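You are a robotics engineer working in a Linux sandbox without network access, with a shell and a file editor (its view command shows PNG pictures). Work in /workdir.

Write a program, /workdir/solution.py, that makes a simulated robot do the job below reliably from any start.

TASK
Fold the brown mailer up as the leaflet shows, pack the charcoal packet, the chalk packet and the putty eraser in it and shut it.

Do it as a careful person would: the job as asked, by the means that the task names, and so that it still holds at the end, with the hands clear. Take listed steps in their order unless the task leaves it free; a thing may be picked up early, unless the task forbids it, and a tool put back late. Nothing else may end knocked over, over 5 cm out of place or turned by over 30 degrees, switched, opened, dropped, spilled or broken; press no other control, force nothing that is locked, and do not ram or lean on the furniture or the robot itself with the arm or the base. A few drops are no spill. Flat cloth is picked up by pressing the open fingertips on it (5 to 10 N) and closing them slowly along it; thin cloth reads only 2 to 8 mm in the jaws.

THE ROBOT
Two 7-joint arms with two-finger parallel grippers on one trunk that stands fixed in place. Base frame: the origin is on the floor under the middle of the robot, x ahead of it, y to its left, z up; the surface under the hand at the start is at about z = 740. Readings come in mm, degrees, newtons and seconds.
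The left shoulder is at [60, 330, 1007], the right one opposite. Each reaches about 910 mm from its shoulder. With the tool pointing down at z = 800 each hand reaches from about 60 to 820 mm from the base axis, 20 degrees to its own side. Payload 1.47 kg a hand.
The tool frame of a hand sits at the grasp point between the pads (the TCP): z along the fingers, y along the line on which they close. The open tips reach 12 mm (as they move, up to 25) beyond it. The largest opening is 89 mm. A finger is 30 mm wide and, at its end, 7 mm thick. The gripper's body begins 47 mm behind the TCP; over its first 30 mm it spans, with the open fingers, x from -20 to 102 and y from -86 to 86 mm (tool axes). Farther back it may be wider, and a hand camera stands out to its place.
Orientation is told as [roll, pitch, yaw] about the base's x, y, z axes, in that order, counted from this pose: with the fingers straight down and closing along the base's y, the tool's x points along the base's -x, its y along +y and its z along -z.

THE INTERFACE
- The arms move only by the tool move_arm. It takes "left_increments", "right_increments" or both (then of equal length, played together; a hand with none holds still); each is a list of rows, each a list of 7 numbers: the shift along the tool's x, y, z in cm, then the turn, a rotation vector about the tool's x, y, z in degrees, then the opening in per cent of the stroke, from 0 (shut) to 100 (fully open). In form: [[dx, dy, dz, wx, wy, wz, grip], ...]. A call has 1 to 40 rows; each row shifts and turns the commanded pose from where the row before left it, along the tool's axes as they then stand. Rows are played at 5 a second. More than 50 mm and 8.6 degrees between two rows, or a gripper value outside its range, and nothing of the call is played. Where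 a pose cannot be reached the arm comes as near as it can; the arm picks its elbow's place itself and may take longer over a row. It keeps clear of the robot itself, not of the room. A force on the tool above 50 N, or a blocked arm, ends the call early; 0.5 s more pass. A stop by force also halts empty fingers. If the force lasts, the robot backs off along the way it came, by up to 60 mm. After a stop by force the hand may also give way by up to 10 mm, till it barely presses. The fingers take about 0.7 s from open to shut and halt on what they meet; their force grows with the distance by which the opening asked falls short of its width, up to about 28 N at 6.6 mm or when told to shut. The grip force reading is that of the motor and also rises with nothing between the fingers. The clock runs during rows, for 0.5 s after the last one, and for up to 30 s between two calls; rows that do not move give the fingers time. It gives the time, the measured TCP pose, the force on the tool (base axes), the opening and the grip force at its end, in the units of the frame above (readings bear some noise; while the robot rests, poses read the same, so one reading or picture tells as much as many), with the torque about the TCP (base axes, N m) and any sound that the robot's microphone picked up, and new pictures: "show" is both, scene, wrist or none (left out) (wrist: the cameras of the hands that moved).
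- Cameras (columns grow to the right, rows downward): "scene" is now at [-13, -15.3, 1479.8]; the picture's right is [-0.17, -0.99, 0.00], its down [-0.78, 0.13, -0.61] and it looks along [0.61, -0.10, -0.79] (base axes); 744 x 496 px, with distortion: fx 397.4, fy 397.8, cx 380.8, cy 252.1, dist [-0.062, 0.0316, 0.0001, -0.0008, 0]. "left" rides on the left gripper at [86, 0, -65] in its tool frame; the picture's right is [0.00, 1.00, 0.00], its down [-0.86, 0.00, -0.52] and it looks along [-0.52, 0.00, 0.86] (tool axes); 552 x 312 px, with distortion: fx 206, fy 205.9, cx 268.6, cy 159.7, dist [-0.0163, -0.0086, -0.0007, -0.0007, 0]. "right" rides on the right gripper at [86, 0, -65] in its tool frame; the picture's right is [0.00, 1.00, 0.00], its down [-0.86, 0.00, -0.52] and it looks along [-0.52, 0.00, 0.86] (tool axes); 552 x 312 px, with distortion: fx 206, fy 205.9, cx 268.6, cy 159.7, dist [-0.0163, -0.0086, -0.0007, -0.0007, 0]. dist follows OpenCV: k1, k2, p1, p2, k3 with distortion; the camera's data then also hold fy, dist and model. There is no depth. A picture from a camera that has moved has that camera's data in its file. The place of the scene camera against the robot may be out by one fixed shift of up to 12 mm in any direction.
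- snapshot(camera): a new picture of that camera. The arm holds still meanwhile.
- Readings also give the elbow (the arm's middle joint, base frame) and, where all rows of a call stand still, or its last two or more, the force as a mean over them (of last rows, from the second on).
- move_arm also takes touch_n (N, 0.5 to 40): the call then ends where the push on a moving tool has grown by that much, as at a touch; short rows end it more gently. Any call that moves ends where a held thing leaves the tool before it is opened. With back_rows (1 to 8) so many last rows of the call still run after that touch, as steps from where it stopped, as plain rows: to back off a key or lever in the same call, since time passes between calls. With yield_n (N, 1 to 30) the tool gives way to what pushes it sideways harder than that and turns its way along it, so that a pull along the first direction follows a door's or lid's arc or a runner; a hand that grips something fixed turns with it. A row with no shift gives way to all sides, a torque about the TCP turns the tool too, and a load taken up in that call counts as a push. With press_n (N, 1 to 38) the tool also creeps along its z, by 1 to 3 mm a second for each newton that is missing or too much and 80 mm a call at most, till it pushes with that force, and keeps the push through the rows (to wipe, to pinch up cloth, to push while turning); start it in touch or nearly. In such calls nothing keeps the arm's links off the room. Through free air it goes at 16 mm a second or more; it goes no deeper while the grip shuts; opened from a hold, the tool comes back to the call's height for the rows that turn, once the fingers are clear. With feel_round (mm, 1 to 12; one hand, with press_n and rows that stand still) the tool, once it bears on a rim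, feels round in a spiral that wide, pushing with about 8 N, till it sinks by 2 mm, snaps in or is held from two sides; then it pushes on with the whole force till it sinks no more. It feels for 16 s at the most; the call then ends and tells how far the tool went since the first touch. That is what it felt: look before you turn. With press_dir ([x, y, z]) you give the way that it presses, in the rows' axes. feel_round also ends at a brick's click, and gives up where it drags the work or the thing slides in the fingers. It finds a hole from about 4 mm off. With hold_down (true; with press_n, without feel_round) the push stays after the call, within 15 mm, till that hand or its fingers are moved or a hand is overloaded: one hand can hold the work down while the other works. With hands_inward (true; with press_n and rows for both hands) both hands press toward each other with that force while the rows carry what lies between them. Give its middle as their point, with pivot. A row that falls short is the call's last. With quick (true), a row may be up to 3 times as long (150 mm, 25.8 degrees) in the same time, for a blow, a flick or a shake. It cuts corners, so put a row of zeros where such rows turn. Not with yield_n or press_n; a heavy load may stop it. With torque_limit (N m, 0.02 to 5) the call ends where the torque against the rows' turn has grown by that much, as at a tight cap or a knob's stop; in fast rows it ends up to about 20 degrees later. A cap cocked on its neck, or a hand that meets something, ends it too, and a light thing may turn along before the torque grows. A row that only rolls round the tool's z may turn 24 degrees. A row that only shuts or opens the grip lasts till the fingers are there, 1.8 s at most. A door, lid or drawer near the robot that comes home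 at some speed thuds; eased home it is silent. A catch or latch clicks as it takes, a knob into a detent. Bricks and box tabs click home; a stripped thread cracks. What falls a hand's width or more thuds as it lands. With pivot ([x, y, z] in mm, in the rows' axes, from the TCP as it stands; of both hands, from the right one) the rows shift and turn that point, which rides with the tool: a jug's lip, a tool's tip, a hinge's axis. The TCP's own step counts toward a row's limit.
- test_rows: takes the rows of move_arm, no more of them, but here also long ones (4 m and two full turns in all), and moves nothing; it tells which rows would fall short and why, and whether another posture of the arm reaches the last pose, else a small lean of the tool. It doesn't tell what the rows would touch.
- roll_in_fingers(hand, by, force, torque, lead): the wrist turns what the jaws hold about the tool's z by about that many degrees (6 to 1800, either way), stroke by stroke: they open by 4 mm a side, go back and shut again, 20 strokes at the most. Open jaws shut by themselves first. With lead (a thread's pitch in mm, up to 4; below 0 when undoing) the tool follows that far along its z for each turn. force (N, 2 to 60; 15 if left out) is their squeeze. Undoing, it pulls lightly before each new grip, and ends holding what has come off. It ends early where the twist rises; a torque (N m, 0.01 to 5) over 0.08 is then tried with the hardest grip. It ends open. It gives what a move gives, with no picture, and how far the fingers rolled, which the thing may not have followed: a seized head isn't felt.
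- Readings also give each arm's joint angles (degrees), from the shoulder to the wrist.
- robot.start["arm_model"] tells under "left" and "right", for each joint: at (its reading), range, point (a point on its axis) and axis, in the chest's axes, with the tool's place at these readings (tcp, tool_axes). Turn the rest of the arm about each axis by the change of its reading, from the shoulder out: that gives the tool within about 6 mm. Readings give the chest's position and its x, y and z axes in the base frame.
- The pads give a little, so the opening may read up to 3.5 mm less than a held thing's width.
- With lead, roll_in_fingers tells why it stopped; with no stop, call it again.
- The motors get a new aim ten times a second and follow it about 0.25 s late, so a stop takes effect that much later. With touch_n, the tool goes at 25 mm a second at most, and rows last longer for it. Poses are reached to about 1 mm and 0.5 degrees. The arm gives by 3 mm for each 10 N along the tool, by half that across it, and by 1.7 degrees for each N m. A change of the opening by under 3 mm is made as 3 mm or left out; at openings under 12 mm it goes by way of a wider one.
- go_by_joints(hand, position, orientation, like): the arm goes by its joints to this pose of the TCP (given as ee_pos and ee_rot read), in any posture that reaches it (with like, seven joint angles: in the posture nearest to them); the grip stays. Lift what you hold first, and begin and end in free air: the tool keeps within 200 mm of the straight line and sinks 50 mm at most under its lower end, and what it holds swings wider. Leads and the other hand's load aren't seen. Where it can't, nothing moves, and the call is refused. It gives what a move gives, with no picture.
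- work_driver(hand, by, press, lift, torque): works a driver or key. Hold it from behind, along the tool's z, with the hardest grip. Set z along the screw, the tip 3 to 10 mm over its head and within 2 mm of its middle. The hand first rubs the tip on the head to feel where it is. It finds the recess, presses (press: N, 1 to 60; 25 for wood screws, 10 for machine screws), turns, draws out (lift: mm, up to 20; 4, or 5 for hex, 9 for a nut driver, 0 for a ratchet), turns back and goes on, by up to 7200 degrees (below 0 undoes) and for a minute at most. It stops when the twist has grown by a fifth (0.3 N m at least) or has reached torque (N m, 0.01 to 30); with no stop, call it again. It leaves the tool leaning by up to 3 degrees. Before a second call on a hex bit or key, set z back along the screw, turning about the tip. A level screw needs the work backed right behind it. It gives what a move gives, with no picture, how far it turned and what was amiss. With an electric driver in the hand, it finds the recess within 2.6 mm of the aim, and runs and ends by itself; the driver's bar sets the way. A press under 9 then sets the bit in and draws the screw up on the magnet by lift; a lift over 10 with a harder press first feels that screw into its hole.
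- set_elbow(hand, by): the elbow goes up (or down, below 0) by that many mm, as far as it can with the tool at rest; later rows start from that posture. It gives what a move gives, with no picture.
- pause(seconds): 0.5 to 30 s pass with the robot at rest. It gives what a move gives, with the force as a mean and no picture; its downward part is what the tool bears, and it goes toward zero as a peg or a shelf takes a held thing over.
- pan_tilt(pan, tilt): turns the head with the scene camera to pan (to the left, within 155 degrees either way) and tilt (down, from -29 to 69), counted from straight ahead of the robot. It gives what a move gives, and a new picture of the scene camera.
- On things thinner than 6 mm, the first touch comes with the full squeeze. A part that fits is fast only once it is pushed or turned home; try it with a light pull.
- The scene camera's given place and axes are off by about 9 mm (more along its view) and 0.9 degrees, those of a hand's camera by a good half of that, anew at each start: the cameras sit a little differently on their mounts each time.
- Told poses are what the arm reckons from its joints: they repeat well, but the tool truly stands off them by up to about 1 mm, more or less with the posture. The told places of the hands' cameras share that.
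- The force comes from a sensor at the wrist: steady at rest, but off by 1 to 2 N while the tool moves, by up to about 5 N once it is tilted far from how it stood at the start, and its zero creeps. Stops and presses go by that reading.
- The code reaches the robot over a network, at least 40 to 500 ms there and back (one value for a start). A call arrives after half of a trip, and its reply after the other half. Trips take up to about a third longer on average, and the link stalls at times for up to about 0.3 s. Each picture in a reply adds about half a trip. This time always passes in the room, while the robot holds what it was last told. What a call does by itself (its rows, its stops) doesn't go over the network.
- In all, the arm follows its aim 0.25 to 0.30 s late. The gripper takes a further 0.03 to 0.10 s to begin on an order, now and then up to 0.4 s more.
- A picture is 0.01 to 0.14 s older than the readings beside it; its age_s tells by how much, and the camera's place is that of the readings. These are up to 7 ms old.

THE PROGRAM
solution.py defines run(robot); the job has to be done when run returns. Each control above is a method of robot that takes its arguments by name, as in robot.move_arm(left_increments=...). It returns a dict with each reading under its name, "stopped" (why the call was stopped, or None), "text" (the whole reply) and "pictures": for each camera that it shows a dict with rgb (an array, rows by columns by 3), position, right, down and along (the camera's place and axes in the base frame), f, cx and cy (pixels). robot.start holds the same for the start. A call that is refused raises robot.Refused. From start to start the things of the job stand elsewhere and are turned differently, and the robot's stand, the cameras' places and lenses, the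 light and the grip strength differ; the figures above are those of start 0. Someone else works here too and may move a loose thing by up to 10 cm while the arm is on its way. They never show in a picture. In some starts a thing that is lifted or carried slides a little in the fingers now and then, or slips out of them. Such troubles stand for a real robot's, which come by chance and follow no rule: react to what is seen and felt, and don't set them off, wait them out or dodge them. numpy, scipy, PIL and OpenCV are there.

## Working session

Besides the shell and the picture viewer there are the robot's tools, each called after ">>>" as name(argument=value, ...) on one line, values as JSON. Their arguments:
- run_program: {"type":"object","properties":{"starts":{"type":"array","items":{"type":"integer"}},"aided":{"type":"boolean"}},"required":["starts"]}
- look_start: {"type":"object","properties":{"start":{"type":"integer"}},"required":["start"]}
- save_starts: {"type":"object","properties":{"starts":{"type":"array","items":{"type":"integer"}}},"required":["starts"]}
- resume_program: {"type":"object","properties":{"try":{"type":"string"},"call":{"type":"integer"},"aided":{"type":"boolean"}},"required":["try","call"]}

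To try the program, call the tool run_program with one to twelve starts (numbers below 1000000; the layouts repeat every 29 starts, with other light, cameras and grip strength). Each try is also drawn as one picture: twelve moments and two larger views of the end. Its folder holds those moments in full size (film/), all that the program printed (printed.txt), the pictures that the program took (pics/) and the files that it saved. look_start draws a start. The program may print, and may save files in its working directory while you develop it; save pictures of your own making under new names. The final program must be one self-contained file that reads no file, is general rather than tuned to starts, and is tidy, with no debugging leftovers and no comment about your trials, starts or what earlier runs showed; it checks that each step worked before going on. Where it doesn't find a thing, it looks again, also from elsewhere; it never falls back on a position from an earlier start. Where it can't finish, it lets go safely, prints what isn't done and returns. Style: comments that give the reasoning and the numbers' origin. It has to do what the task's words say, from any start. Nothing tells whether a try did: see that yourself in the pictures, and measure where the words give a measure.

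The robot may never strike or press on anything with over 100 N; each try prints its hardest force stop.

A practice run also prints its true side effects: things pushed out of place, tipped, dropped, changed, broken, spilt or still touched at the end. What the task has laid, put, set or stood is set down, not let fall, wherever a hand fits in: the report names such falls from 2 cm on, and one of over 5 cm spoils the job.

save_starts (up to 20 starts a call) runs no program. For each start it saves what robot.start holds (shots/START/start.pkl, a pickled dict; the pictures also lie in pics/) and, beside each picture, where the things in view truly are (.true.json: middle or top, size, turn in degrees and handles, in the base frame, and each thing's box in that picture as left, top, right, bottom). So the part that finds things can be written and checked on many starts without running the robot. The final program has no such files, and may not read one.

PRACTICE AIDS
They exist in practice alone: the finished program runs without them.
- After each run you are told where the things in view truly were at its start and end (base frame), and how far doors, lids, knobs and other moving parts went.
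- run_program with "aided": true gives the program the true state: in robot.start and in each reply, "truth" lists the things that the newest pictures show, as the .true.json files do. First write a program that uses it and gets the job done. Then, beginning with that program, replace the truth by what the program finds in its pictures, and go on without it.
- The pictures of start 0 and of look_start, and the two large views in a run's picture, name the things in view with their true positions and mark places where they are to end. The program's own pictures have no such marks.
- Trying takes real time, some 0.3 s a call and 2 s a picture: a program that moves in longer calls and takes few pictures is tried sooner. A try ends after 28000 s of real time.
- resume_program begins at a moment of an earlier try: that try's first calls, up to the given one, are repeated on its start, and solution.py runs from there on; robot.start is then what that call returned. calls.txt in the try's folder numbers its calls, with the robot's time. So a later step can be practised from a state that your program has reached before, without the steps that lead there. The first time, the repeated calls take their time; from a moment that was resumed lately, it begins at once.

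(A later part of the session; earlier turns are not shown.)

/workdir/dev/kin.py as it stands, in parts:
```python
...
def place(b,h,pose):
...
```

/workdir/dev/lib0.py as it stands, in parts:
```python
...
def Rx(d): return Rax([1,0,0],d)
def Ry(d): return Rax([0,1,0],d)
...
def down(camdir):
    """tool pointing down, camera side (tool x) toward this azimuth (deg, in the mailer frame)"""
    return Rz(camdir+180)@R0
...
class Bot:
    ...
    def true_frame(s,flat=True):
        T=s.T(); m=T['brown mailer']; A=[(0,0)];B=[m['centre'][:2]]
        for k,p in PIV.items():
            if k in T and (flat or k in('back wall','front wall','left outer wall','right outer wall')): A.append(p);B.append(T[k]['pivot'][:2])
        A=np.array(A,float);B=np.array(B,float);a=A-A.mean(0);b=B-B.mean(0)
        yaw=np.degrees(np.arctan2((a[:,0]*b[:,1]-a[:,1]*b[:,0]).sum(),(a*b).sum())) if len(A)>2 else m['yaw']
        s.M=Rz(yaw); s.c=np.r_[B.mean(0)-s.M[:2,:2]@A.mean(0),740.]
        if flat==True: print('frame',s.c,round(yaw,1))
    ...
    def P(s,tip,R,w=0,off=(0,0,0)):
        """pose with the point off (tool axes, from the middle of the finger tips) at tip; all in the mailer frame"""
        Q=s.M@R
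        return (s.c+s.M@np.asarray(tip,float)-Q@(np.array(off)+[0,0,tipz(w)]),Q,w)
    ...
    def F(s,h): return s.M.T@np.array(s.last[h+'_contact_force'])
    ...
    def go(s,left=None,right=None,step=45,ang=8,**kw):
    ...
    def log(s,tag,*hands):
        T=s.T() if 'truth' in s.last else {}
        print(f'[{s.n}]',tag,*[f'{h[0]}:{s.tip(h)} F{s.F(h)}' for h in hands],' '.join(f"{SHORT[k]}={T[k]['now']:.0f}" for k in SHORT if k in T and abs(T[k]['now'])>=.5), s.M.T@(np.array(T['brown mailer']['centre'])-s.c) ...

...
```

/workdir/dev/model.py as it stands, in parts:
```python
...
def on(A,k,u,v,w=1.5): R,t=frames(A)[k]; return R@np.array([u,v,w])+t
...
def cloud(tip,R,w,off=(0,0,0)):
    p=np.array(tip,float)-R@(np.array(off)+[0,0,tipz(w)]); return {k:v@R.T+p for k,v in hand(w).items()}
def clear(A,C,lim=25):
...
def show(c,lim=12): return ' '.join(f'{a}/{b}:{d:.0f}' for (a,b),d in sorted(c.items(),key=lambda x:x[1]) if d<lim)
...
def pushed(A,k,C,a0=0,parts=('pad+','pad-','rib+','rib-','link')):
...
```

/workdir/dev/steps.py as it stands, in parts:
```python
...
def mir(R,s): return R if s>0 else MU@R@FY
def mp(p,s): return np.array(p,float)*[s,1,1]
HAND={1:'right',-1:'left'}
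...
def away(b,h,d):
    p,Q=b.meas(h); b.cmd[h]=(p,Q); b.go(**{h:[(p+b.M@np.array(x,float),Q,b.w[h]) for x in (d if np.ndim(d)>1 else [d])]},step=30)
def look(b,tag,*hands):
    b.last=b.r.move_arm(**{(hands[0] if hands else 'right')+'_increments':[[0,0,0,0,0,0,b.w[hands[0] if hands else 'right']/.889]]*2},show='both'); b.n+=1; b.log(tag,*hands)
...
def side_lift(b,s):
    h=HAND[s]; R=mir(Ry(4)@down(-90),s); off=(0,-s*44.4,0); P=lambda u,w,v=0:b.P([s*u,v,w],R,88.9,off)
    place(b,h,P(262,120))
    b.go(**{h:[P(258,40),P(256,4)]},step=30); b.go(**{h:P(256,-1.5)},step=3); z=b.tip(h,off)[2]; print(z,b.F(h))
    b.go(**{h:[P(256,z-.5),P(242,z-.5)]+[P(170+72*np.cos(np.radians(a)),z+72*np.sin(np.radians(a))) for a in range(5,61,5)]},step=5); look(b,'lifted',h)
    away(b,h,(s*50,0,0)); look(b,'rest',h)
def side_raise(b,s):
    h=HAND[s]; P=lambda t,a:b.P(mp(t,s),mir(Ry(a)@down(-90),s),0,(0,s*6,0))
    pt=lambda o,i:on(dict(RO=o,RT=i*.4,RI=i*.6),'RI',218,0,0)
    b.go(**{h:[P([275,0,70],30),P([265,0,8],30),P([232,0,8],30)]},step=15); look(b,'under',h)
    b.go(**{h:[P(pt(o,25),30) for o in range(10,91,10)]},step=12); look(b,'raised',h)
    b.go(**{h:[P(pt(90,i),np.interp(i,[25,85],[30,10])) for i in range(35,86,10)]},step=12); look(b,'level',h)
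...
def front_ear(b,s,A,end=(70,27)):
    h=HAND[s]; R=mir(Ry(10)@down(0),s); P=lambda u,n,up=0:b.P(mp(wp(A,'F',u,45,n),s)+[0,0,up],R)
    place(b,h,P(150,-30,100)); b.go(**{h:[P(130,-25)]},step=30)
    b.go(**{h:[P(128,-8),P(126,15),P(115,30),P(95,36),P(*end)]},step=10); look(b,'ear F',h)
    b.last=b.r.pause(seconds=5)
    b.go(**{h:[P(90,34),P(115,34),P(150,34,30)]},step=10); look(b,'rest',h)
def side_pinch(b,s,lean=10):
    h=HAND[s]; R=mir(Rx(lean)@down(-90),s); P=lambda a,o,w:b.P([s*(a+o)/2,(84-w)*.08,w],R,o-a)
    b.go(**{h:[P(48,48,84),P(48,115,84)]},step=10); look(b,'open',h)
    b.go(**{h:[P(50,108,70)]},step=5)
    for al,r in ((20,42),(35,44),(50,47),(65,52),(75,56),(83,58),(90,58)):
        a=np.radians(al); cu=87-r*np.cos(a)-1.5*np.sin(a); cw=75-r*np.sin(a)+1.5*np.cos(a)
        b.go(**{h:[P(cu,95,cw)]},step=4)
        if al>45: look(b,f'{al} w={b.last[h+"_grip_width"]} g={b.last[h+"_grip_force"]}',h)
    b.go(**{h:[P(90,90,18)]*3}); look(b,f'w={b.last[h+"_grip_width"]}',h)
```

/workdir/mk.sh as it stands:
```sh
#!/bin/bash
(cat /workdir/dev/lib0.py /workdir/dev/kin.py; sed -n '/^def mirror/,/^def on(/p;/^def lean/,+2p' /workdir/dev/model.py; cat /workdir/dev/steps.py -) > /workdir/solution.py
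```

>>> resume_program(try="034_start27", call=104, aided=true)

```text
start 27: the program ran to its end; ended at 406 s after 41 calls; force stops 7, the hardest at 68 N; side effects: mailer is still touched; mailer left front ear is still touched; mailer left back ear is still touched; mailer right inner is still touched; mailer left side is still touched; picture: runs/035_start27/film.png
truly, at the start (base frame, mm): brown mailer middle [489.0, 147.0, 741.0], turned -90.0 degrees; charcoal packet middle [591.0, -275.0, 757.0], turned -101.0 degrees; brown mailer inside top [493.0, 147.0, 743.0], turned -90.0 degrees; chalk packet middle [507.0, -254.0, 757.0], turned -104.0 degrees; putty eraser middle [428.0, -234.0, 757.0], turned -107.0 degrees; brown mailer back wall middle [577.0, 147.0, 741.0], turned to -0.0 degrees (shut 90.0, open 0.0); brown mailer left back ear middle [575.0, 260.0, 741.0], turned to 0.0 degrees (shut 90.0, open 0.0); brown mailer left outer wall middle [489.0, 277.0, 741.0], turned to -0.0 degrees (shut 90.0, open 0.0); brown mailer lid middle [663.0, 147.0, 741.0], turned to -0.0 degrees (shut 90.0, open 0.0); brown mailer left lid wing middle [662.0, 256.0, 741.0], turned to 0.0 degrees (shut 90.0, open 0.0); brown mailer left wall top middle [489.0, 317.0, 741.0], turned to 0.0 degrees (shut 90.0, open 0.0); brown mailer front wall middle [401.0, 147.0, 741.0], turned to -0.0 degrees (shut 90.0, open 0.0); brown mailer right back ear middle [575.0, 35.0, 741.0], turned to 0.0 degrees (shut 90.0, open 0.0); brown mailer left front ear middle [402.0, 260.0, 741.0], turned to -0.0 degrees (shut 90.0, open 0.0); brown mailer right outer wall middle [488.0, 17.0, 741.0], turned to -0.0 degrees (shut 90.0, open 0.0); brown mailer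 left inner wall middle [489.0, 356.0, 741.0], turned to 0.0 degrees (shut 90.0, open 0.0)
truly, at the end (base frame, mm): brown mailer middle [476.0, 149.0, 741.0], turned -85.0 degrees; charcoal packet middle [591.0, -275.0, 757.0], turned -101.0 degrees; brown mailer inside top [480.0, 149.0, 743.0], turned -85.0 degrees; chalk packet middle [507.0, -254.0, 757.0], turned -104.0 degrees; putty eraser middle [428.0, -234.0, 757.0], turned -107.0 degrees; brown mailer left front ear middle [440.0, 236.0, 776.0], turned to 89.1 degrees (shut 90.0, open 0.0); brown mailer left back ear middle [496.0, 241.0, 777.0], turned to 89.3 degrees (shut 90.0, open 0.0); brown mailer right inner wall middle [485.0, 48.0, 813.0], turned to 110.1 degrees (shut 90.0, open 0.0); brown mailer left outer wall middle [464.0, 278.0, 741.0], turned to 0.0 degrees (shut 90.0, open 0.0); brown mailer right lid wing middle [538.0, 45.0, 863.0], turned to -1.3 degrees (shut 90.0, open 0.0); brown mailer right wall top middle [488.0, 14.0, 805.0], turned to 6.9 degrees (shut 90.0, open 0.0); brown mailer right back ear middle [512.0, 60.0, 777.0], turned to 86.7 degrees (shut 90.0, open 0.0); brown mailer left wall top middle [461.0, 318.0, 742.0], turned to 0.3 degrees (shut 90.0, open 0.0); brown mailer right outer wall middle [486.0, 35.0, 772.0], turned to 56.4 degrees (shut 90.0, open 0.0); brown mailer lid middle [528.0, 153.0, 864.0], turned to -1.3 degrees (shut 90.0, open 0.0); brown mailer front wall middle [426.0, 144.0, 778.0], turned to 92.1 degrees (shut 90.0, open 0.0)
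truly, parts that move: brown mailer back wall turns from 90 (shut) to 0 (open) degrees: -0 at the start, -0 to 91.2 on the way, 90.4 at the end; brown mailer left back ear turns from 90 (shut) to 0 (open) degrees: 0 at the start, 0 to 90.9 on the way, 89.3 at the end; brown mailer left outer wall turns from 90 (shut) to 0 (open) degrees: -0 at the start, -0.1 to 2.5 on the way, 0 at the end; brown mailer lid turns from 90 (shut) to 0 (open) degrees: -0 at the start, -1.4 to 2.6 on the way, -1.3 at the end; brown mailer left lid wing turns from 90 (shut) to 0 (open) degrees: 0 at the start, 0 to 0.1 on the way, 0.1 at the end; brown mailer left wall top turns from 90 (shut) to 0 (open) degrees: 0 at the start, 0 to 0.3 on the way, 0.3 at the end; brown mailer front wall turns from 90 (shut) to 0 (open) degrees: -0 at the start, -0 to 92.8 on the way, 92.1 at the end; brown mailer right back ear turns from 90 (shut) to 0 (open) degrees: 0 at the start, -1.2 to 145.6 on the way, 86.7 at the end
vel r:[53.2  7.2 90.5] F[14.9  1.9 11.6] F=93 LO=2 RO=89 Lid=3 LBe=91 RBe=89 LFe=90 RFe=92 RT=12 RI=80 [-2.7  5.2  5. ]
[25] open r:[79.2 -2.  83.3] F[ 0.9 -1.8  2.3] F=92 RO=60 LBe=91 RBe=87 LFe=90 RFe=92 RT=8 RI=88 RW=-1 [-2.7  5.2  2. ]
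OFF right 17.2 1.6
   > stops so far: 1, the hardest at 52 N
   > stopped in row 3 (right hand): the force on the tool passed its limit at 52 N (the readings are from after the stop); the commanded pose is now the measured one
   > stops so far: 2, the hardest at 56 N
   > stopped in row 9 (right hand): the force on the tool passed its limit at 56 N (the readings are from after the stop); the commanded pose is now the measured one
[30] 50 w=42.1 g=2.3 r:[68.8 -0.7 79.3] F[ 3.  -3.6  8.3] F=92 RO=68 Lid=-1 LBe=89 RBe=88 LFe=89 RT=10 RI=103 RW=-1 [-2.7  6.2  1. ]
   > stops so far: 3, the hardest at 56 N
   > stopped in row 8 (right hand): the force on the tool passed its limit at 55 N (the readings are from after the stop); the commanded pose is now the measured one
[32] 65 w=35.2 g=2.8 r:[67.7 -0.  79.6] F[ 1.4 -1.6  6.4] F=92 RO=66 Lid=-1 LBe=89 RBe=88 LFe=89 RT=9 RI=104 RW=-1 [-3.7  6.2  1. ]
   > stops so far: 4, the hardest at 56 N
   > stopped in row 9 (right hand): the force on the tool passed its limit at 54 N (the readings are from after the stop); the commanded pose is now the measured one
[34] 75 w=27.6 g=0.2 r:[67.6  0.7 78.2] F[-0.3 -0.2  1.7] F=92 RO=63 Lid=-1 LBe=89 RBe=87 LFe=89 RT=8 RI=108 RW=-1 [-2.6  7.2  2. ]
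   > stops so far: 5, the hardest at 57 N
   > stopped in row 10 (right hand): the force on the tool passed its limit at 57 N (the readings are from after the stop); the commanded pose is now the measured one
[36] 83 w=20.0 g=1.4 r:[67.6  1.5 78.5] F[ 0.7 -1.3  4.7] F=92 RO=61 Lid=-1 LBe=89 RBe=87 LFe=89 RT=8 RI=108 RW=-1 [-2.7  6.2  1. ]
   > stops so far: 6, the hardest at 57 N
   > stopped in row 10 (right hand): the force on the tool passed its limit at 55 N (the readings are from after the stop); the commanded pose is now the measured one
[38] 90 w=12.4 g=1.1 r:[67.1  2.7 79.5] F[ 2.1 -1.1  5.8] F=92 RO=58 Lid=-1 LBe=89 RBe=87 LFe=89 RT=8 RI=109 RW=-1 [-3.6  7.2  1. ]
   > stops so far: 7, the hardest at 68 N
   > stopped in row 3 (right hand): the force on the tool passed its limit at 68 N (the readings are from after the stop); the commanded pose is now the measured one
[40] w=0.0 r:[64.9  3.5 80.9] F[-0.4 -1.1  4.3] F=92 RO=56 Lid=-1 LBe=89 RBe=87 LFe=89 RT=7 RI=110 RW=-1 [-3.6  7.2  1. ]
```

```bash
cd /workdir && head -22 runs/035_start27/printed.txt | cut -c1-220; sed -n '105,135p' runs/035_start27/calls.txt | tr '\n' ';'
```

```text
[1] start r:[486.4 -17.1 778.1] F[-0.7 -0.3  0.3] l:[468.9 235.  744.7] F[ 0.9  1.7 34.2] B=91 F=93 LBe=89 RBe=85 LFe=89 RFe=68 [468. 144. 742.]
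[6] ear F r:[ 70.8 -22.8  45.6] F[ 0.3  0.8 -0.2] B=91 F=93 LBe=89 RBe=85 LFe=89 RFe=158 [-0.8  0.6  2. ]
[8] rest r:[151.  -16.   75.6] F[-0.1 -0.1 -0.2] B=91 F=93 LBe=89 RBe=85 LFe=89 RFe=93 [-0.8  0.6  2. ]
0.8429544082156326 [-0.  -0.8  3. ]
[15] lifted r:[164.1   1.8  69.2] F[ 4.5 -0.8  5.9] F=93 LBe=89 RBe=85 LFe=89 RFe=93 RT=8 RI=53 [-0.4  0.2  2. ]
[17] rest r:[211.6   0.8  66.3] F[-0.2 -0.1  0.1] B=91 F=93 LBe=89 LFe=89 RI=24 [-0.4  0.2  2. ]
[19] under r:[234.1  -0.6   2.4] F[ 0.8 -0.6  2. ] B=91 F=93 RO=1 Lid=1 LBe=89 LFe=89 RT=2 RI=26 [0. 0. 2.]
[21] raised r:[ 77.7  -1.3 118.6] F[ 0.6 -0.3  0.3] B=91 F=93 RO=83 Lid=1 LBe=89 LFe=89 RT=7 RI=38 [0. 0. 2.]
OFF right 10.5 3.5
[23] level r:[53.2  7.2 90.5] F[14.9  1.9 11.6] F=93 LO=2 RO=89 Lid=3 LBe=91 RBe=89 LFe=90 RFe=92 RT=12 RI=80 [-2.7  5.2  5. ]
[25] open r:[79.2 -2.  83.3] F[ 0.9 -1.8  2.3] F=92 RO=60 LBe=91 RBe=87 LFe=90 RFe=92 RT=8 RI=88 RW=-1 [-2.7  5.2  2. ]
OFF right 17.2 1.6
   > stops so far: 1, the hardest at 52 N
   > stopped in row 3 (right hand): the force on the tool passed its limit at 52 N (the readings are from after the stop); the commanded pose is now the measured one
   > stops so far: 2, the hardest at 56 N
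   > stopped in row 9 (right hand): the force on the tool passed its limit at 56 N (the readings are from after the stop); the commanded pose is now the measured one
[30] 50 w=42.1 g=2.3 r:[68.8 -0.7 79.3] F[ 3.  -3.6  8.3] F=92 RO=68 Lid=-1 LBe=89 RBe=88 LFe=89 RT=10 RI=103 RW=-1 [-2.7  6.2  1. ]
   > stops so far: 3, the hardest at 56 N
   > stopped in row 8 (right hand): the force on the tool passed its limit at 55 N (the readings are from after the stop); the commanded pose is now the measured one
[32] 65 w=35.2 g=2.8 r:[67.7 -0.  79.6] F[ 1.4 -1.6  6.4] F=92 RO=66 Lid=-1 LBe=89 RBe=88 LFe=89 RT=9 RI=104 RW=-1 [-3.7  6.2  1. ]
   > stops so far: 4, the hardest at 56 N
   > stopped in row 9 (right hand): the force on the tool passed its limit at 54 N (the readings are from after the stop); the commanded pose is now the measured one
105 317.2 s move_arm;106 319.1 s move_arm;107 322.3 s go_by_joints;108 323.8 s move_arm;109 327.2 s move_arm;110 328.4 s move_arm;111 334.2 s pause;112 337.2 s move_arm;113 338.4 s move_arm;114 340.1 s move_arm;115 341.8 s move_arm;116 347.8 s go_by_joints;117 349.5 s move_arm;118 350.7 s move_arm;119 357.1 s move_arm;120 358.2 s move_arm;121 360.4 s move_arm;122 361.6 s move_arm;123 365.3 s move_arm;124 366.6 s move_arm;125 371.6 s move_arm;126 372.8 s move_arm;127 374.9 s move_arm;128 376.0 s move_arm;129 378.2 s move_arm;130 379.4 s move_arm;131 380.9 s move_arm;132 382.8 s move_arm;133 384.1 s move_arm;134 386.5 s move_arm;135 387.7 s move_arm;
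```

View /workdir/runs/035_start27/film.png

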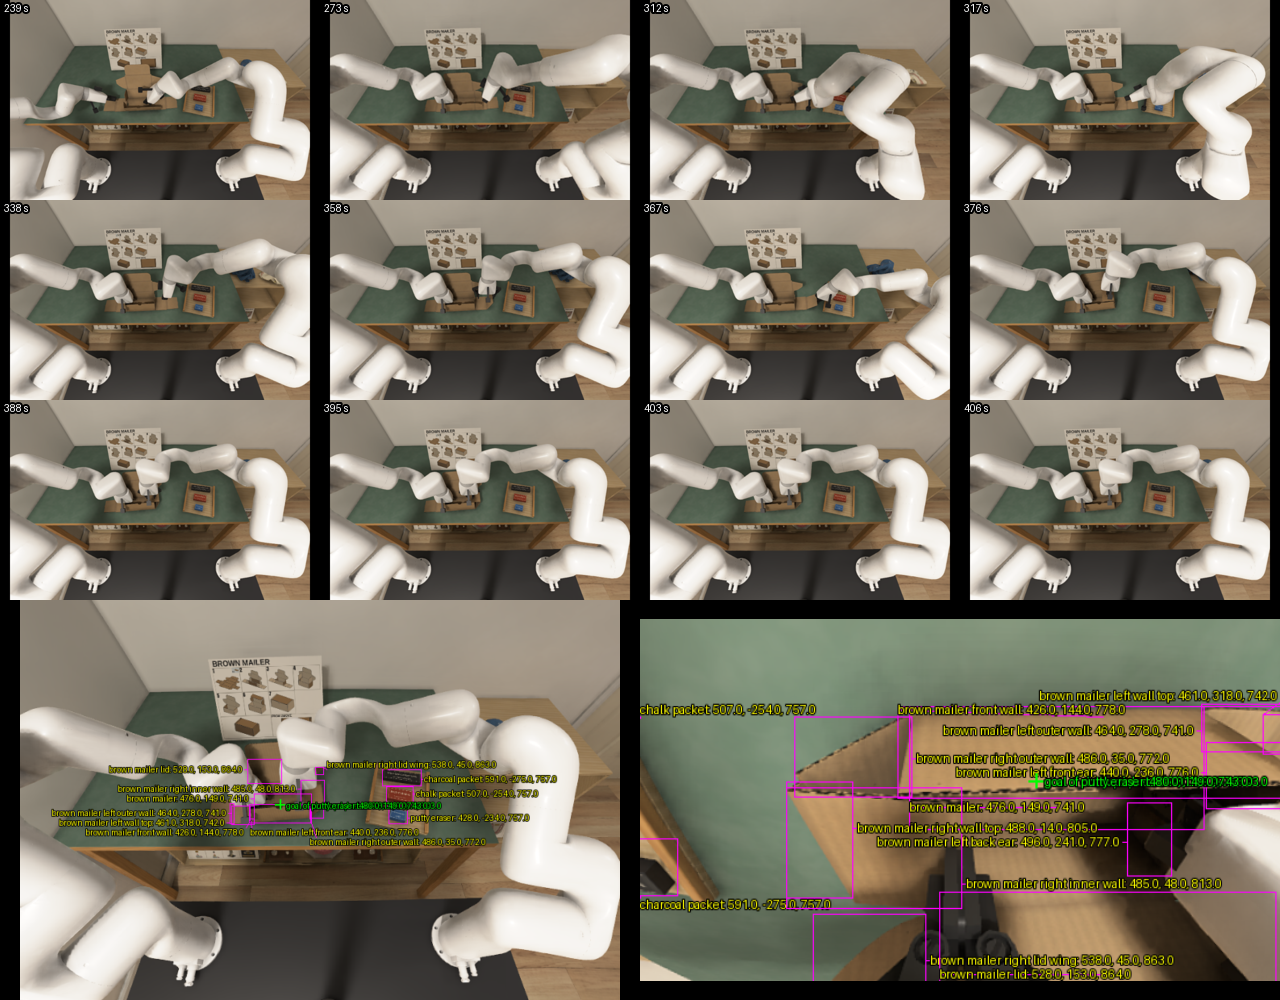

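```bash
cd /workdir
cat > dev/t.py <<'E'
exec(open('/workdir/dev/model.py').read())
def wp(A,k,u,r,n): return on(A,k,u,(51.5+r)*(1 if k=='B' else -1),1.5+n)
for a in (76,85):
  A=dict(F=a,B=a)
  for nm,R in [('old',Rx(20)@Ry(45)@down(-60)),('n',Rx(10)@Ry(50)@down(-90)),('n2',Rx(10)@Ry(55)@down(180))]:
    print(a,nm)
    for u,n in [(128,-30),(126,-10),(122,12),(108,30),(85,36),(68,32)]:
        t=wp(A,'B',u,27,n); C=cloud(t,R,0); e=pushed(A,'RBe',C)
        print('  ',(u,n),e,show({k:v for k,v in clear({**A,'RBe':e or 0},C).items() if k[1]!='RBe' or k[0] in('link','body','cam')},15))
E
python3 dev/t.py
```

```text
76 old
   (128, -30) None link/RBe:9 cam/RI:10 pad-/table:11 pad+/table:13 cam/table:13
   (126, -10) 18 link/RBe:8 pad-/RO:15
   (122, 12) 44 link/RBe:13
   (108, 30) 74 
   (85, 36) 114 
   (68, 32) 142 cam/RFe:15
76 n
   (128, -30) None link/RW:9 link/RBe:11 body/RW:12 pad-/table:15
   (126, -10) 16 body/RW:7 link/RBe:10
   (122, 12) 46 
   (108, 30) 74 
   (85, 36) 112 
   (68, 32) 142 body/RW:9 cam/RFe:10
76 n2
   (128, -30) None cam/RW:7 pad-/table:10 pad+/table:11 link/RBe:15
   (126, -10) 14 link/RBe:14 pad-/table:14
   (122, 12) 46 
   (108, 30) 78 
   (85, 36) 112 body/RW:13 link/RW:14
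   (68, 32) 136 link/RW:3 body/RW:6
85 old
   (128, -30) None body/RW:10 link/RBe:11
   (126, -10) 16 link/RBe:9
   (122, 12) 44 link/RBe:15
   (108, 30) 72 
   (85, 36) 116 body/RFe:13
   (68, 32) 142 body/RW:15
85 n
   (128, -30) None link/RW:9 body/RW:13 link/RBe:13
   (126, -10) 14 link/RW:6 body/RW:8 link/RBe:11
   (122, 12) 46 body/RW:10
   (108, 30) 74 
   (85, 36) 114 body/RW:7
   (68, 32) 144 body/RW:-1 cam/RFe:15
85 n2
   (128, -30) None cam/RW:2 pad-/table:15
   (126, -10) 10 cam/RW:8 link/RBe:13
   (122, 12) 44 
   (108, 30) 78 
   (85, 36) 114 body/RW:4
   (68, 32) 138 body/RW:-1 link/RW:7
```

```bash
cd /workdir && python3 - <<'E'
s=open('/workdir/dev/steps.py').read()
s=s.replace("mir(Ry(a)@down(-90),s),0,(0,s*6,0))","mir(Rx(15)@Ry(a)@down(-90),s),0,(0,s*6,0))")
s=s[:s.index('def side_pinch')]
s+='''def back_ear(b,s,A):
    h=HAND[s]; R=mir(Rx(20)@Ry(45)@down(-60),s); P=lambda u,n,up=0:b.P(mp(wp(A,'B',u,27,n),s)+[0,0,up],R)
    place(b,h,P(200,0,120)); b.go(**{h:[P(185,-32,20),P(128,-30)]},step=30)
    b.go(**{h:[P(126,-10),P(122,12),P(108,30),P(85,36),P(68,32)]},step=10); look(b,'ear B',h)
    b.last=b.r.pause(seconds=5)
    b.go(**{h:[P(85,36),P(110,32),P(165,32,20),P(200,32,100)]},step=15); look(b,'rest',h)
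def SP(b,s,a,o,w): return b.P([s*(a+o)/2,2,w],mir(Rx(15)@down(-90),s),o-a)
def side_roll(b,s,als=((20,42),(35,44),(50,47))):
    h=HAND[s]; P=lambda *x:SP(b,s,*x)
    if als[0][0]==20:
        b.go(**{h:[P(48,48,87),P(48,120,87)]},step=10); look(b,'open',h)
        b.go(**{h:[P(50,112,72)]},step=5)
    for al,r in als:
        a=np.radians(al); cu=87-r*np.cos(a)-1.5*np.sin(a); cw=78-r*np.sin(a)+1.5*np.cos(a)
        b.go(**{h:[P(cu,95,cw)]},step=4)
        look(b,f'{al} w={b.last[h+"_grip_width"]} g={b.last[h+"_grip_force"]}',h)
        if abs(b.F(h)[2])>25: raise SystemExit
'''
open('/workdir/dev/steps.py','w').write(s)
E
./mk.sh <<'E'
def run(robot):
    b=Bot(robot); b.w=dict(left=0,right=0); look(b,'start','right','left'); b.true_frame(False)
    A=dict(F=81,B=76); back_ear(b,1,A); front_ear(b,1,A,(72,29)); b.log('','left'); b.true_frame(False)
    away(b,'right',(20,0,70))
    side_lift(b,1); b.log('','left'); b.true_frame(False); side_raise(b,1); side_roll(b,1); b.log('','left')
E
```

```text
(no output)
```

>>> resume_program(try="034_start27", call=88, aided=true)

```text
start 27: the program ran to its end; ended at 351 s after 35 calls; force stops 0; side effects: mailer left front ear is still touched; mailer left back ear is still touched; mailer right inner is still touched; picture: runs/036_start27/film.png
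truly, at the start (base frame, mm): brown mailer middle [489.0, 147.0, 741.0], turned -90.0 degrees; charcoal packet middle [591.0, -275.0, 757.0], turned -101.0 degrees; brown mailer inside top [493.0, 147.0, 743.0], turned -90.0 degrees; chalk packet middle [507.0, -254.0, 757.0], turned -104.0 degrees; putty eraser middle [428.0, -234.0, 757.0], turned -107.0 degrees; brown mailer back wall middle [577.0, 147.0, 741.0], turned to -0.0 degrees (shut 90.0, open 0.0); brown mailer left back ear middle [575.0, 260.0, 741.0], turned to 0.0 degrees (shut 90.0, open 0.0); brown mailer left outer wall middle [489.0, 277.0, 741.0], turned to -0.0 degrees (shut 90.0, open 0.0); brown mailer lid middle [663.0, 147.0, 741.0], turned to -0.0 degrees (shut 90.0, open 0.0); brown mailer left lid wing middle [662.0, 256.0, 741.0], turned to 0.0 degrees (shut 90.0, open 0.0); brown mailer left wall top middle [489.0, 317.0, 741.0], turned to 0.0 degrees (shut 90.0, open 0.0); brown mailer front wall middle [401.0, 147.0, 741.0], turned to -0.0 degrees (shut 90.0, open 0.0); brown mailer right back ear middle [575.0, 35.0, 741.0], turned to 0.0 degrees (shut 90.0, open 0.0); brown mailer left front ear middle [402.0, 260.0, 741.0], turned to -0.0 degrees (shut 90.0, open 0.0); brown mailer right outer wall middle [488.0, 17.0, 741.0], turned to -0.0 degrees (shut 90.0, open 0.0); brown mailer left inner wall middle [489.0, 356.0, 741.0], turned to 0.0 degrees (shut 90.0, open 0.0)
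truly, at the end (base frame, mm): brown mailer middle [471.0, 148.0, 741.0], turned -87.0 degrees; charcoal packet middle [591.0, -275.0, 757.0], turned -101.0 degrees; brown mailer inside top [475.0, 148.0, 743.0], turned -87.0 degrees; chalk packet middle [507.0, -254.0, 757.0], turned -104.0 degrees; putty eraser middle [428.0, -234.0, 757.0], turned -107.0 degrees; brown mailer left front ear middle [435.0, 236.0, 778.0], turned to 90.5 degrees (shut 90.0, open 0.0); brown mailer left back ear middle [500.0, 239.0, 779.0], turned to 90.5 degrees (shut 90.0, open 0.0); brown mailer right inner wall middle [476.0, 43.0, 811.0], turned to 103.0 degrees (shut 90.0, open 0.0); brown mailer left outer wall middle [464.0, 278.0, 742.0], turned to 0.5 degrees (shut 90.0, open 0.0); brown mailer right front ear middle [440.0, 70.0, 778.0], turned to 125.7 degrees (shut 90.0, open 0.0); brown mailer right back ear middle [512.0, 73.0, 779.0], turned to 124.1 degrees (shut 90.0, open 0.0); brown mailer right wall top middle [478.0, 9.0, 803.0], turned to 16.4 degrees (shut 90.0, open 0.0); brown mailer right outer wall middle [476.0, 33.0, 771.0], turned to 52.4 degrees (shut 90.0, open 0.0); brown mailer right lid wing middle [543.0, 43.0, 862.0], turned to 0.1 degrees (shut 90.0, open 0.0); brown mailer left wall top middle [462.0, 318.0, 742.0], turned to 0.3 degrees (shut 90.0, open 0.0); brown mailer lid middle [538.0, 152.0, 863.0], turned to 0.7 degrees (shut 90.0, open 0.0)
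truly, parts that move: brown mailer back wall turns from 90 (shut) to 0 (open) degrees: -0 at the start, -0 to 81.1 on the way, 81.1 at the end; brown mailer left back ear turns from 90 (shut) to 0 (open) degrees: 0 at the start, 0 to 91.5 on the way, 90.5 at the end; brown mailer left outer wall turns from 90 (shut) to 0 (open) degrees: -0 at the start, -0 to 0.6 on the way, 0.5 at the end; brown mailer lid turns from 90 (shut) to 0 (open) degrees: -0 at the start, -0 to 1.1 on the way, 0.7 at the end; brown mailer left lid wing turns from 90 (shut) to 0 (open) degrees: 0 at the start, 0 to 0.1 on the way, 0.1 at the end; brown mailer left wall top turns from 90 (shut) to 0 (open) degrees: 0 at the start, 0 to 0.3 on the way, 0.3 at the end; brown mailer front wall turns from 90 (shut) to 0 (open) degrees: -0 at the start, -0 to 86 on the way, 86 at the end; brown mailer right back ear turns from 90 (shut) to 0 (open) degrees: 0 at the start, -1.2 to 141 on the way, 124.1 at the end
[1] start r:[478.2  -2.2 904.1] F[-0.2 -0.2  0. ] l:[470.1 233.5 758.3] F[-2.9 -1.8 17.9] B=76 F=81 Lid=1 LBe=86 LFe=86 [472. 141. 742.]
[5] ear B r:[68.  26.6 35.5] F[ 1.7 -0.8  0.7] B=77 F=82 LO=1 LBe=88 RBe=141 LFe=88 [-3.   0.1  2. ]
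[7] rest r:[199.3  27.2 135.5] F[ 0.4 -0.6  0. ] B=78 F=83 LO=1 Lid=1 LBe=88 LFe=88 [-3.   0.1  2. ]
[11] ear F r:[ 72.  -30.7  50.5] F[0.3 0.9 0.5] B=79 F=84 LO=1 LBe=91 RBe=81 LFe=90 RFe=144 [-7.   0.3  1. ]
[13] rest r:[149.8 -24.8  80.5] F[-0.1 -0.2  0.1] B=80 F=84 LO=1 LBe=90 RBe=81 LFe=90 RFe=84 [-7.   0.3  1. ]
[13]  l:[-96.1   3.7  15.2] F[-1.   0.9  8.4] B=80 F=84 LO=1 LBe=90 RBe=81 LFe=90 RFe=84 [-7.   0.3  1. ]
0.7430227508825737 [ 0.6 -0.9  4.4]
[20] lifted r:[163.7   1.   68.6] F[ 4.7 -1.4  5.9] F=85 LO=1 LBe=91 RBe=81 LFe=92 RFe=84 RT=10 RI=50 [-2.4 -0.5  1. ]
[22] rest r:[211.9   0.2  65.7] F[-0.1 -0.2  0.2] B=81 F=85 LO=1 LBe=91 LFe=91 RT=-0 RI=23 [-2.4 -0.5  1. ]
[22]  l:[-90.6   2.1  14.5] F[-2.8  0.1  8. ] B=81 F=85 LO=1 LBe=91 LFe=91 RT=-0 RI=23 [-2.4 -0.5  1. ]
[24] under r:[237.6   1.4   5.9] F[ 7.3 -1.2 12. ] B=81 F=86 LO=0 RO=1 LBe=91 LFe=91 RT=2 RI=25 [ 0.6 -0.4  1. ]
[26] raised r:[ 78.9  -0.2 118.6] F[ 0.9 -0.1  0.6] F=86 LO=0 RO=85 LBe=90 RBe=88 LFe=91 RFe=89 RT=7 RI=35 [ 1.6 -0.5  1. ]
[28] level r:[49.2 -1.3 83.7] F[-0.1 -1.3  2.1] LO=0 RO=90 Lid=1 LBe=90 RBe=90 LFe=90 RFe=90 RT=20 RI=75 [ 1.6 -0.5  1. ]
[30] open r:[82.5  0.6 85.6] F[ 0.1 -0.6  1.3] F=86 LO=0 RO=40 LBe=90 RBe=81 LFe=90 RFe=84 RT=16 RI=89 [ 1.6 -0.5  1. ]
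[33] 20 w=51.3 g=10.1 r:[71.1  0.8 76.7] F[10.5 -5.9 25.2] LO=0 RO=52 Lid=1 LBe=90 RBe=124 LFe=90 RFe=125 RT=16 RI=103 [ 1.6 -0.5  1. ]
```

```bash
cd /workdir
python3 - <<'E'
s=open('/workdir/dev/steps.py').read()
s=s[:s.index('def SP(')]
s+='''def SP(b,s,ti,r,lam,uo,fw=15):
    "inner pad corner on the inner wall (turned ti in all) at r; outer pad tip at u=uo"
    a=np.radians(ti-90); c=np.array([90-r*np.cos(a)-1.5*np.sin(a),2,79-r*np.sin(a)+1.5*np.cos(a)])
    o=0 if uo is None else (uo-c[0])/np.cos(np.radians(lam))
    return b.P(mp(c,s),mir(Rx(fw)@Ry(lam)@down(-90),s),o,(0,s*o/2,0))
def side_roll(b,s):
    h=HAND[s]; P=lambda *x:SP(b,s,*x)
    b.go(**{h:[P(50,48,30,None)]},step=8); look(b,'50',h)
    b.go(**{h:[P(50,48,30,115)]},step=3); look(b,'open',h)
    for x in ((70,46,30,108),(90,44,25,101),(110,44,18,97),(130,46,10,96),(150,50,3,96)):
        b.go(**{h:[P(*x)]},step=4); look(b,f'{x[0]} w={b.last[h+"_grip_width"]}',h)
        if abs(b.F(h)[2])>25: raise RuntimeError
'''
open('/workdir/dev/steps.py','w').write(s)
E
./mk.sh <<'E'
def run(robot):
    b=Bot(robot); b.w=dict(left=0,right=0); look(b,'start','right','left'); b.true_frame(False)
    side_roll(b,1)
    p,Q=b.cmd['left']
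    for d in (4,8,11):
        b.go(left=(p-[0,0,d],Q,0),step=2); look(b,'down','left')
    for x in ((160,54,0,96),(168,57,0,95),(174,58,0,95),(180,58,0,95),(184,58,0,92)):
        b.go(right=SP(b,1,*x),step=3); look(b,f'{x[0]} w={b.last["right_grip_width"]}','right')
E
```

```text
(no output)
```

>>> resume_program(try="036_start27", call=114, aided=true)

```text
start 27: the program crashed; ended at 381 s after 31 calls; force stops 0; side effects: mailer right front ear is still touched; mailer left front ear is still touched; mailer right back ear is still touched; mailer left back ear is still touched; picture: runs/037_start27/film.png
truly, at the start (base frame, mm): brown mailer middle [489.0, 147.0, 741.0], turned -90.0 degrees; charcoal packet middle [591.0, -275.0, 757.0], turned -101.0 degrees; brown mailer inside top [493.0, 147.0, 743.0], turned -90.0 degrees; chalk packet middle [507.0, -254.0, 757.0], turned -104.0 degrees; putty eraser middle [428.0, -234.0, 757.0], turned -107.0 degrees; brown mailer back wall middle [577.0, 147.0, 741.0], turned to -0.0 degrees (shut 90.0, open 0.0); brown mailer left back ear middle [575.0, 260.0, 741.0], turned to 0.0 degrees (shut 90.0, open 0.0); brown mailer left outer wall middle [489.0, 277.0, 741.0], turned to -0.0 degrees (shut 90.0, open 0.0); brown mailer lid middle [663.0, 147.0, 741.0], turned to -0.0 degrees (shut 90.0, open 0.0); brown mailer left lid wing middle [662.0, 256.0, 741.0], turned to 0.0 degrees (shut 90.0, open 0.0); brown mailer left wall top middle [489.0, 317.0, 741.0], turned to 0.0 degrees (shut 90.0, open 0.0); brown mailer front wall middle [401.0, 147.0, 741.0], turned to -0.0 degrees (shut 90.0, open 0.0); brown mailer right back ear middle [575.0, 35.0, 741.0], turned to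 0.0 degrees (shut 90.0, open 0.0); brown mailer left front ear middle [402.0, 260.0, 741.0], turned to -0.0 degrees (shut 90.0, open 0.0); brown mailer right outer wall middle [488.0, 17.0, 741.0], turned to -0.0 degrees (shut 90.0, open 0.0); brown mailer left inner wall middle [489.0, 356.0, 741.0], turned to 0.0 degrees (shut 90.0, open 0.0)
truly, at the end (base frame, mm): brown mailer middle [471.0, 148.0, 741.0], turned -87.0 degrees; charcoal packet middle [591.0, -275.0, 757.0], turned -101.0 degrees; brown mailer inside top [475.0, 148.0, 743.0], turned -87.0 degrees; chalk packet middle [507.0, -254.0, 757.0], turned -104.0 degrees; putty eraser middle [428.0, -234.0, 757.0], turned -107.0 degrees; brown mailer right front ear middle [448.0, 58.0, 775.0], turned to 92.7 degrees (shut 90.0, open 0.0); brown mailer left front ear middle [439.0, 236.0, 775.0], turned to 91.1 degrees (shut 90.0, open 0.0); brown mailer left back ear middle [495.0, 238.0, 777.0], turned to 91.1 degrees (shut 90.0, open 0.0); brown mailer right back ear middle [504.0, 60.0, 777.0], turned to 92.7 degrees (shut 90.0, open 0.0); brown mailer left outer wall middle [464.0, 278.0, 742.0], turned to 0.5 degrees (shut 90.0, open 0.0); brown mailer right outer wall middle [477.0, 18.0, 745.0], turned to 5.8 degrees (shut 90.0, open 0.0); brown mailer left wall top middle [462.0, 317.0, 742.0], turned to 0.3 degrees (shut 90.0, open 0.0); brown mailer right wall top middle [479.0, -22.0, 749.0], turned to -0.1 degrees (shut 90.0, open 0.0); brown mailer front wall middle [421.0, 145.0, 778.0], turned to 92.7 degrees (shut 90.0, open 0.0); brown mailer right inner wall middle [480.0, -41.0, 781.0], turned to 57.2 degrees (shut 90.0, open 0.0); brown mailer right lid wing middle [529.0, 42.0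, 863.0], turned to 0.1 degrees (shut 90.0, open 0.0)
truly, parts that move: brown mailer back wall turns from 90 (shut) to 0 (open) degrees: -0 at the start, -0 to 88.8 on the way, 88.8 at the end; brown mailer left back ear turns from 90 (shut) to 0 (open) degrees: 0 at the start, 0 to 91.5 on the way, 91.1 at the end; brown mailer left outer wall turns from 90 (shut) to 0 (open) degrees: -0 at the start, -0 to 0.6 on the way, 0.5 at the end; brown mailer lid turns from 90 (shut) to 0 (open) degrees: -0 at the start, -0 to 0.7 on the way, 0.7 at the end; brown mailer left lid wing turns from 90 (shut) to 0 (open) degrees: 0 at the start, 0 to 0.1 on the way, 0.1 at the end; brown mailer left wall top turns from 90 (shut) to 0 (open) degrees: 0 at the start, 0 to 0.3 on the way, 0.3 at the end; brown mailer front wall turns from 90 (shut) to 0 (open) degrees: -0 at the start, -0 to 92.7 on the way, 92.7 at the end; brown mailer right back ear turns from 90 (shut) to 0 (open) degrees: 0 at the start, -1.2 to 141 on the way, 92.7 at the end
RBe=81 LFe=91 RFe=84 [-0.2  0.2  2. ]
[7] 70 w=69.9 r:[73.2  4.2 75.5] F[ 0.3 -0.4  0.2] B=82 F=86 LO=0 RO=6 LBe=91 RBe=81 LFe=91 RFe=84 [-0.2  0.2  1. ]
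[9] 90 w=60.5 r:[69.5  3.4 64.4] F[ 0.3 -0.2  0.4] B=82 F=86 LO=0 RO=6 LBe=90 RBe=84 LFe=90 RFe=84 [0.8 0.2 2. ]
[11] 110 w=51.5 r:[68.2  2.1 54.3] F[ 0.5 -0.1  0.6] B=82 F=86 LO=0 RO=6 LBe=90 RBe=89 LFe=90 RFe=89 [0.8 0.2 2. ]
[13] 130 w=42.8 r:[70.9  0.8 43.2] F[ 0.5 -0.2  0.3] B=82 F=87 LO=0 RO=6 LBe=90 RBe=91 LFe=90 RFe=91 [0.8 0.2 2. ]
[15] 150 w=32.9 r:[75.7  0.3 31.6] F[ 0.5 -0.4  0.3] B=82 F=87 LO=0 RO=6 LBe=90 RBe=92 LFe=90 RFe=92 [ 0.8 -0.8  2. ]
[17] down l:[-88.    2.4  12.2] F[-2.1 -3.6 13.8] B=83 F=88 LO=0 RO=6 LBe=91 RBe=91 LFe=91 RFe=92 [ 0.8 -0.8  1. ]
[19] down l:[-88.    2.5   7.9] F[-2.5 -2.4 13.9] B=88 F=93 LO=0 RO=6 LBe=91 RBe=92 LFe=91 RFe=92 [ 0.8 -0.8  1. ]
[21] down l:[-88.    2.5   7.8] F[-3.5 -4.6 21.2] B=88 F=93 LO=0 RO=6 LBe=91 RBe=92 LFe=91 RFe=92 [ 0.8 -0.8  1. ]
[23] 160 w=25.3 r:[79.2 -0.2 24.8] F[ 2.1 -1.5  0.1] B=89 F=93 LO=0 RO=6 LBe=91 RBe=92 LFe=91 RFe=92 [0.8 0.2 2. ]
[25] 168 w=19.1 r:[82.   0.9 21.6] F[ 3.7 -0.2  3.1] B=89 F=93 LO=0 RO=6 LBe=91 RBe=92 LFe=91 RFe=92 [0.8 0.2 1. ]
[27] 174 w=12.9 r:[84.6  1.5 19.3] F[2.9 0.2 2.5] B=89 F=93 LO=0 RO=6 LBe=91 RBe=93 LFe=91 RFe=92 [0.8 0.2 1. ]
[29] 180 w=7.1 r:[87.8  0.4 18.2] F[2.2 1.1 1.4] B=89 F=93 LO=0 RO=6 LBe=91 LFe=91 RFe=93 RI=57 [0.8 0.2 1. ]
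Traceback (most recent call last):
  File "solution.py", line 282, in run
    b.go(right=SP(b,1,*x),step=3); look(b,f'{x[0]} w={b.last["right_grip_width"]}','right')
                                   ~~~~^^^^^^^^^^^^^^^^^^^^^^^^^^^^^^^^^^^^^^^^^^^^^^^^^^^^
  File "solution.py", line 181, in look
    b.last=b.r.move_arm(**{(hands[0] if hands else 'right')+'_increments':[[0,0,0,0,0,0,b.w[hands[0] if hands else 'right']/.889]]*2},show='both'); b.n+=1; b.log(tag,*hands)
           ~~~~~~~~~~~~^^^^^^^^^^^^^^^^^^^^^^^^^^^^^^^^^^^^^^^^^^^^^^^^^^^^^^^^^^^^^^^^^^^^^^^^^^^^^^^^^^^^^^^^^^^^^^^^^^^^^^^^^^^^^^^^^^^^^^^^^^^
Refused: -0.6181433090770899 is not a number from 0 to 100
```

```bash
cd /workdir && head -5 runs/037_start27/printed.txt | cut -c1-220; sed -n '112,119p' runs/037_start27/calls.txt | tr '\n' ';'; sed -n '112,119p' runs/036_start27/calls.txt | tr '\n' ';'
```

```text
[1] start r:[484.3 -88.  745.9] F[-0.8 -7.4 12. ] l:[469.3 237.8 754.1] F[0.1 1.8 6. ] B=81 F=86 LO=0 RO=1 LBe=91 LFe=91 RT=2 RI=25 [471. 149. 741.]
[3] 50 r:[ 50.1  -0.3 107. ] F[ 0.2 -0.4  0.2] B=82 F=86 LO=0 Lid=1 LBe=91 RBe=81 LFe=91 RFe=84 [-0.2  0.2  1. ]
[5] open r:[80.2  4.7 91. ] F[ 0.2 -0.5  0.3] B=82 F=86 LO=0 RO=6 LBe=91 RBe=81 LFe=91 RFe=84 [-0.2  0.2  2. ]
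[7] 70 w=69.9 r:[73.2  4.2 75.5] F[ 0.3 -0.4  0.2] B=82 F=86 LO=0 RO=6 LBe=91 RBe=81 LFe=91 RFe=84 [-0.2  0.2  1. ]
[9] 90 w=60.5 r:[69.5  3.4 64.4] F[ 0.3 -0.2  0.4] B=82 F=86 LO=0 RO=6 LBe=90 RBe=84 LFe=90 RFe=84 [0.8 0.2 2. ]
112 328.9 s move_arm;113 332.7 s move_arm;114 333.8 s move_arm;115 335.2 s move_arm;116 341.6 s move_arm;117 342.7 s move_arm;118 346.1 s move_arm;119 347.2 s move_arm;112 328.9 s move_arm;113 332.7 s move_arm;114 333.8 s move_arm;115 338.8 s move_arm;116 339.9 s move_arm;117 342.1 s move_arm;118 343.2 s move_arm;119 345.4 s move_arm;
```

```bash
cd /workdir && sed -i 's/b.last=b.r.pause(seconds=\([a-z0-9]*\))/b.last=b.r.pause(seconds=\1); b.n+=1/' dev/steps.py && sed -i 's/o=0 if uo is None else (uo-c\[0\])\/np.cos(np.radians(lam))/o=0 if uo is None else max(0,(uo-c[0])\/np.cos(np.radians(lam)))/' dev/steps.py && sed -n '/^def run/,$p' solution.py > /tmp/r.py && ./mk.sh < /tmp/r.py
```

```text
(no output)
```

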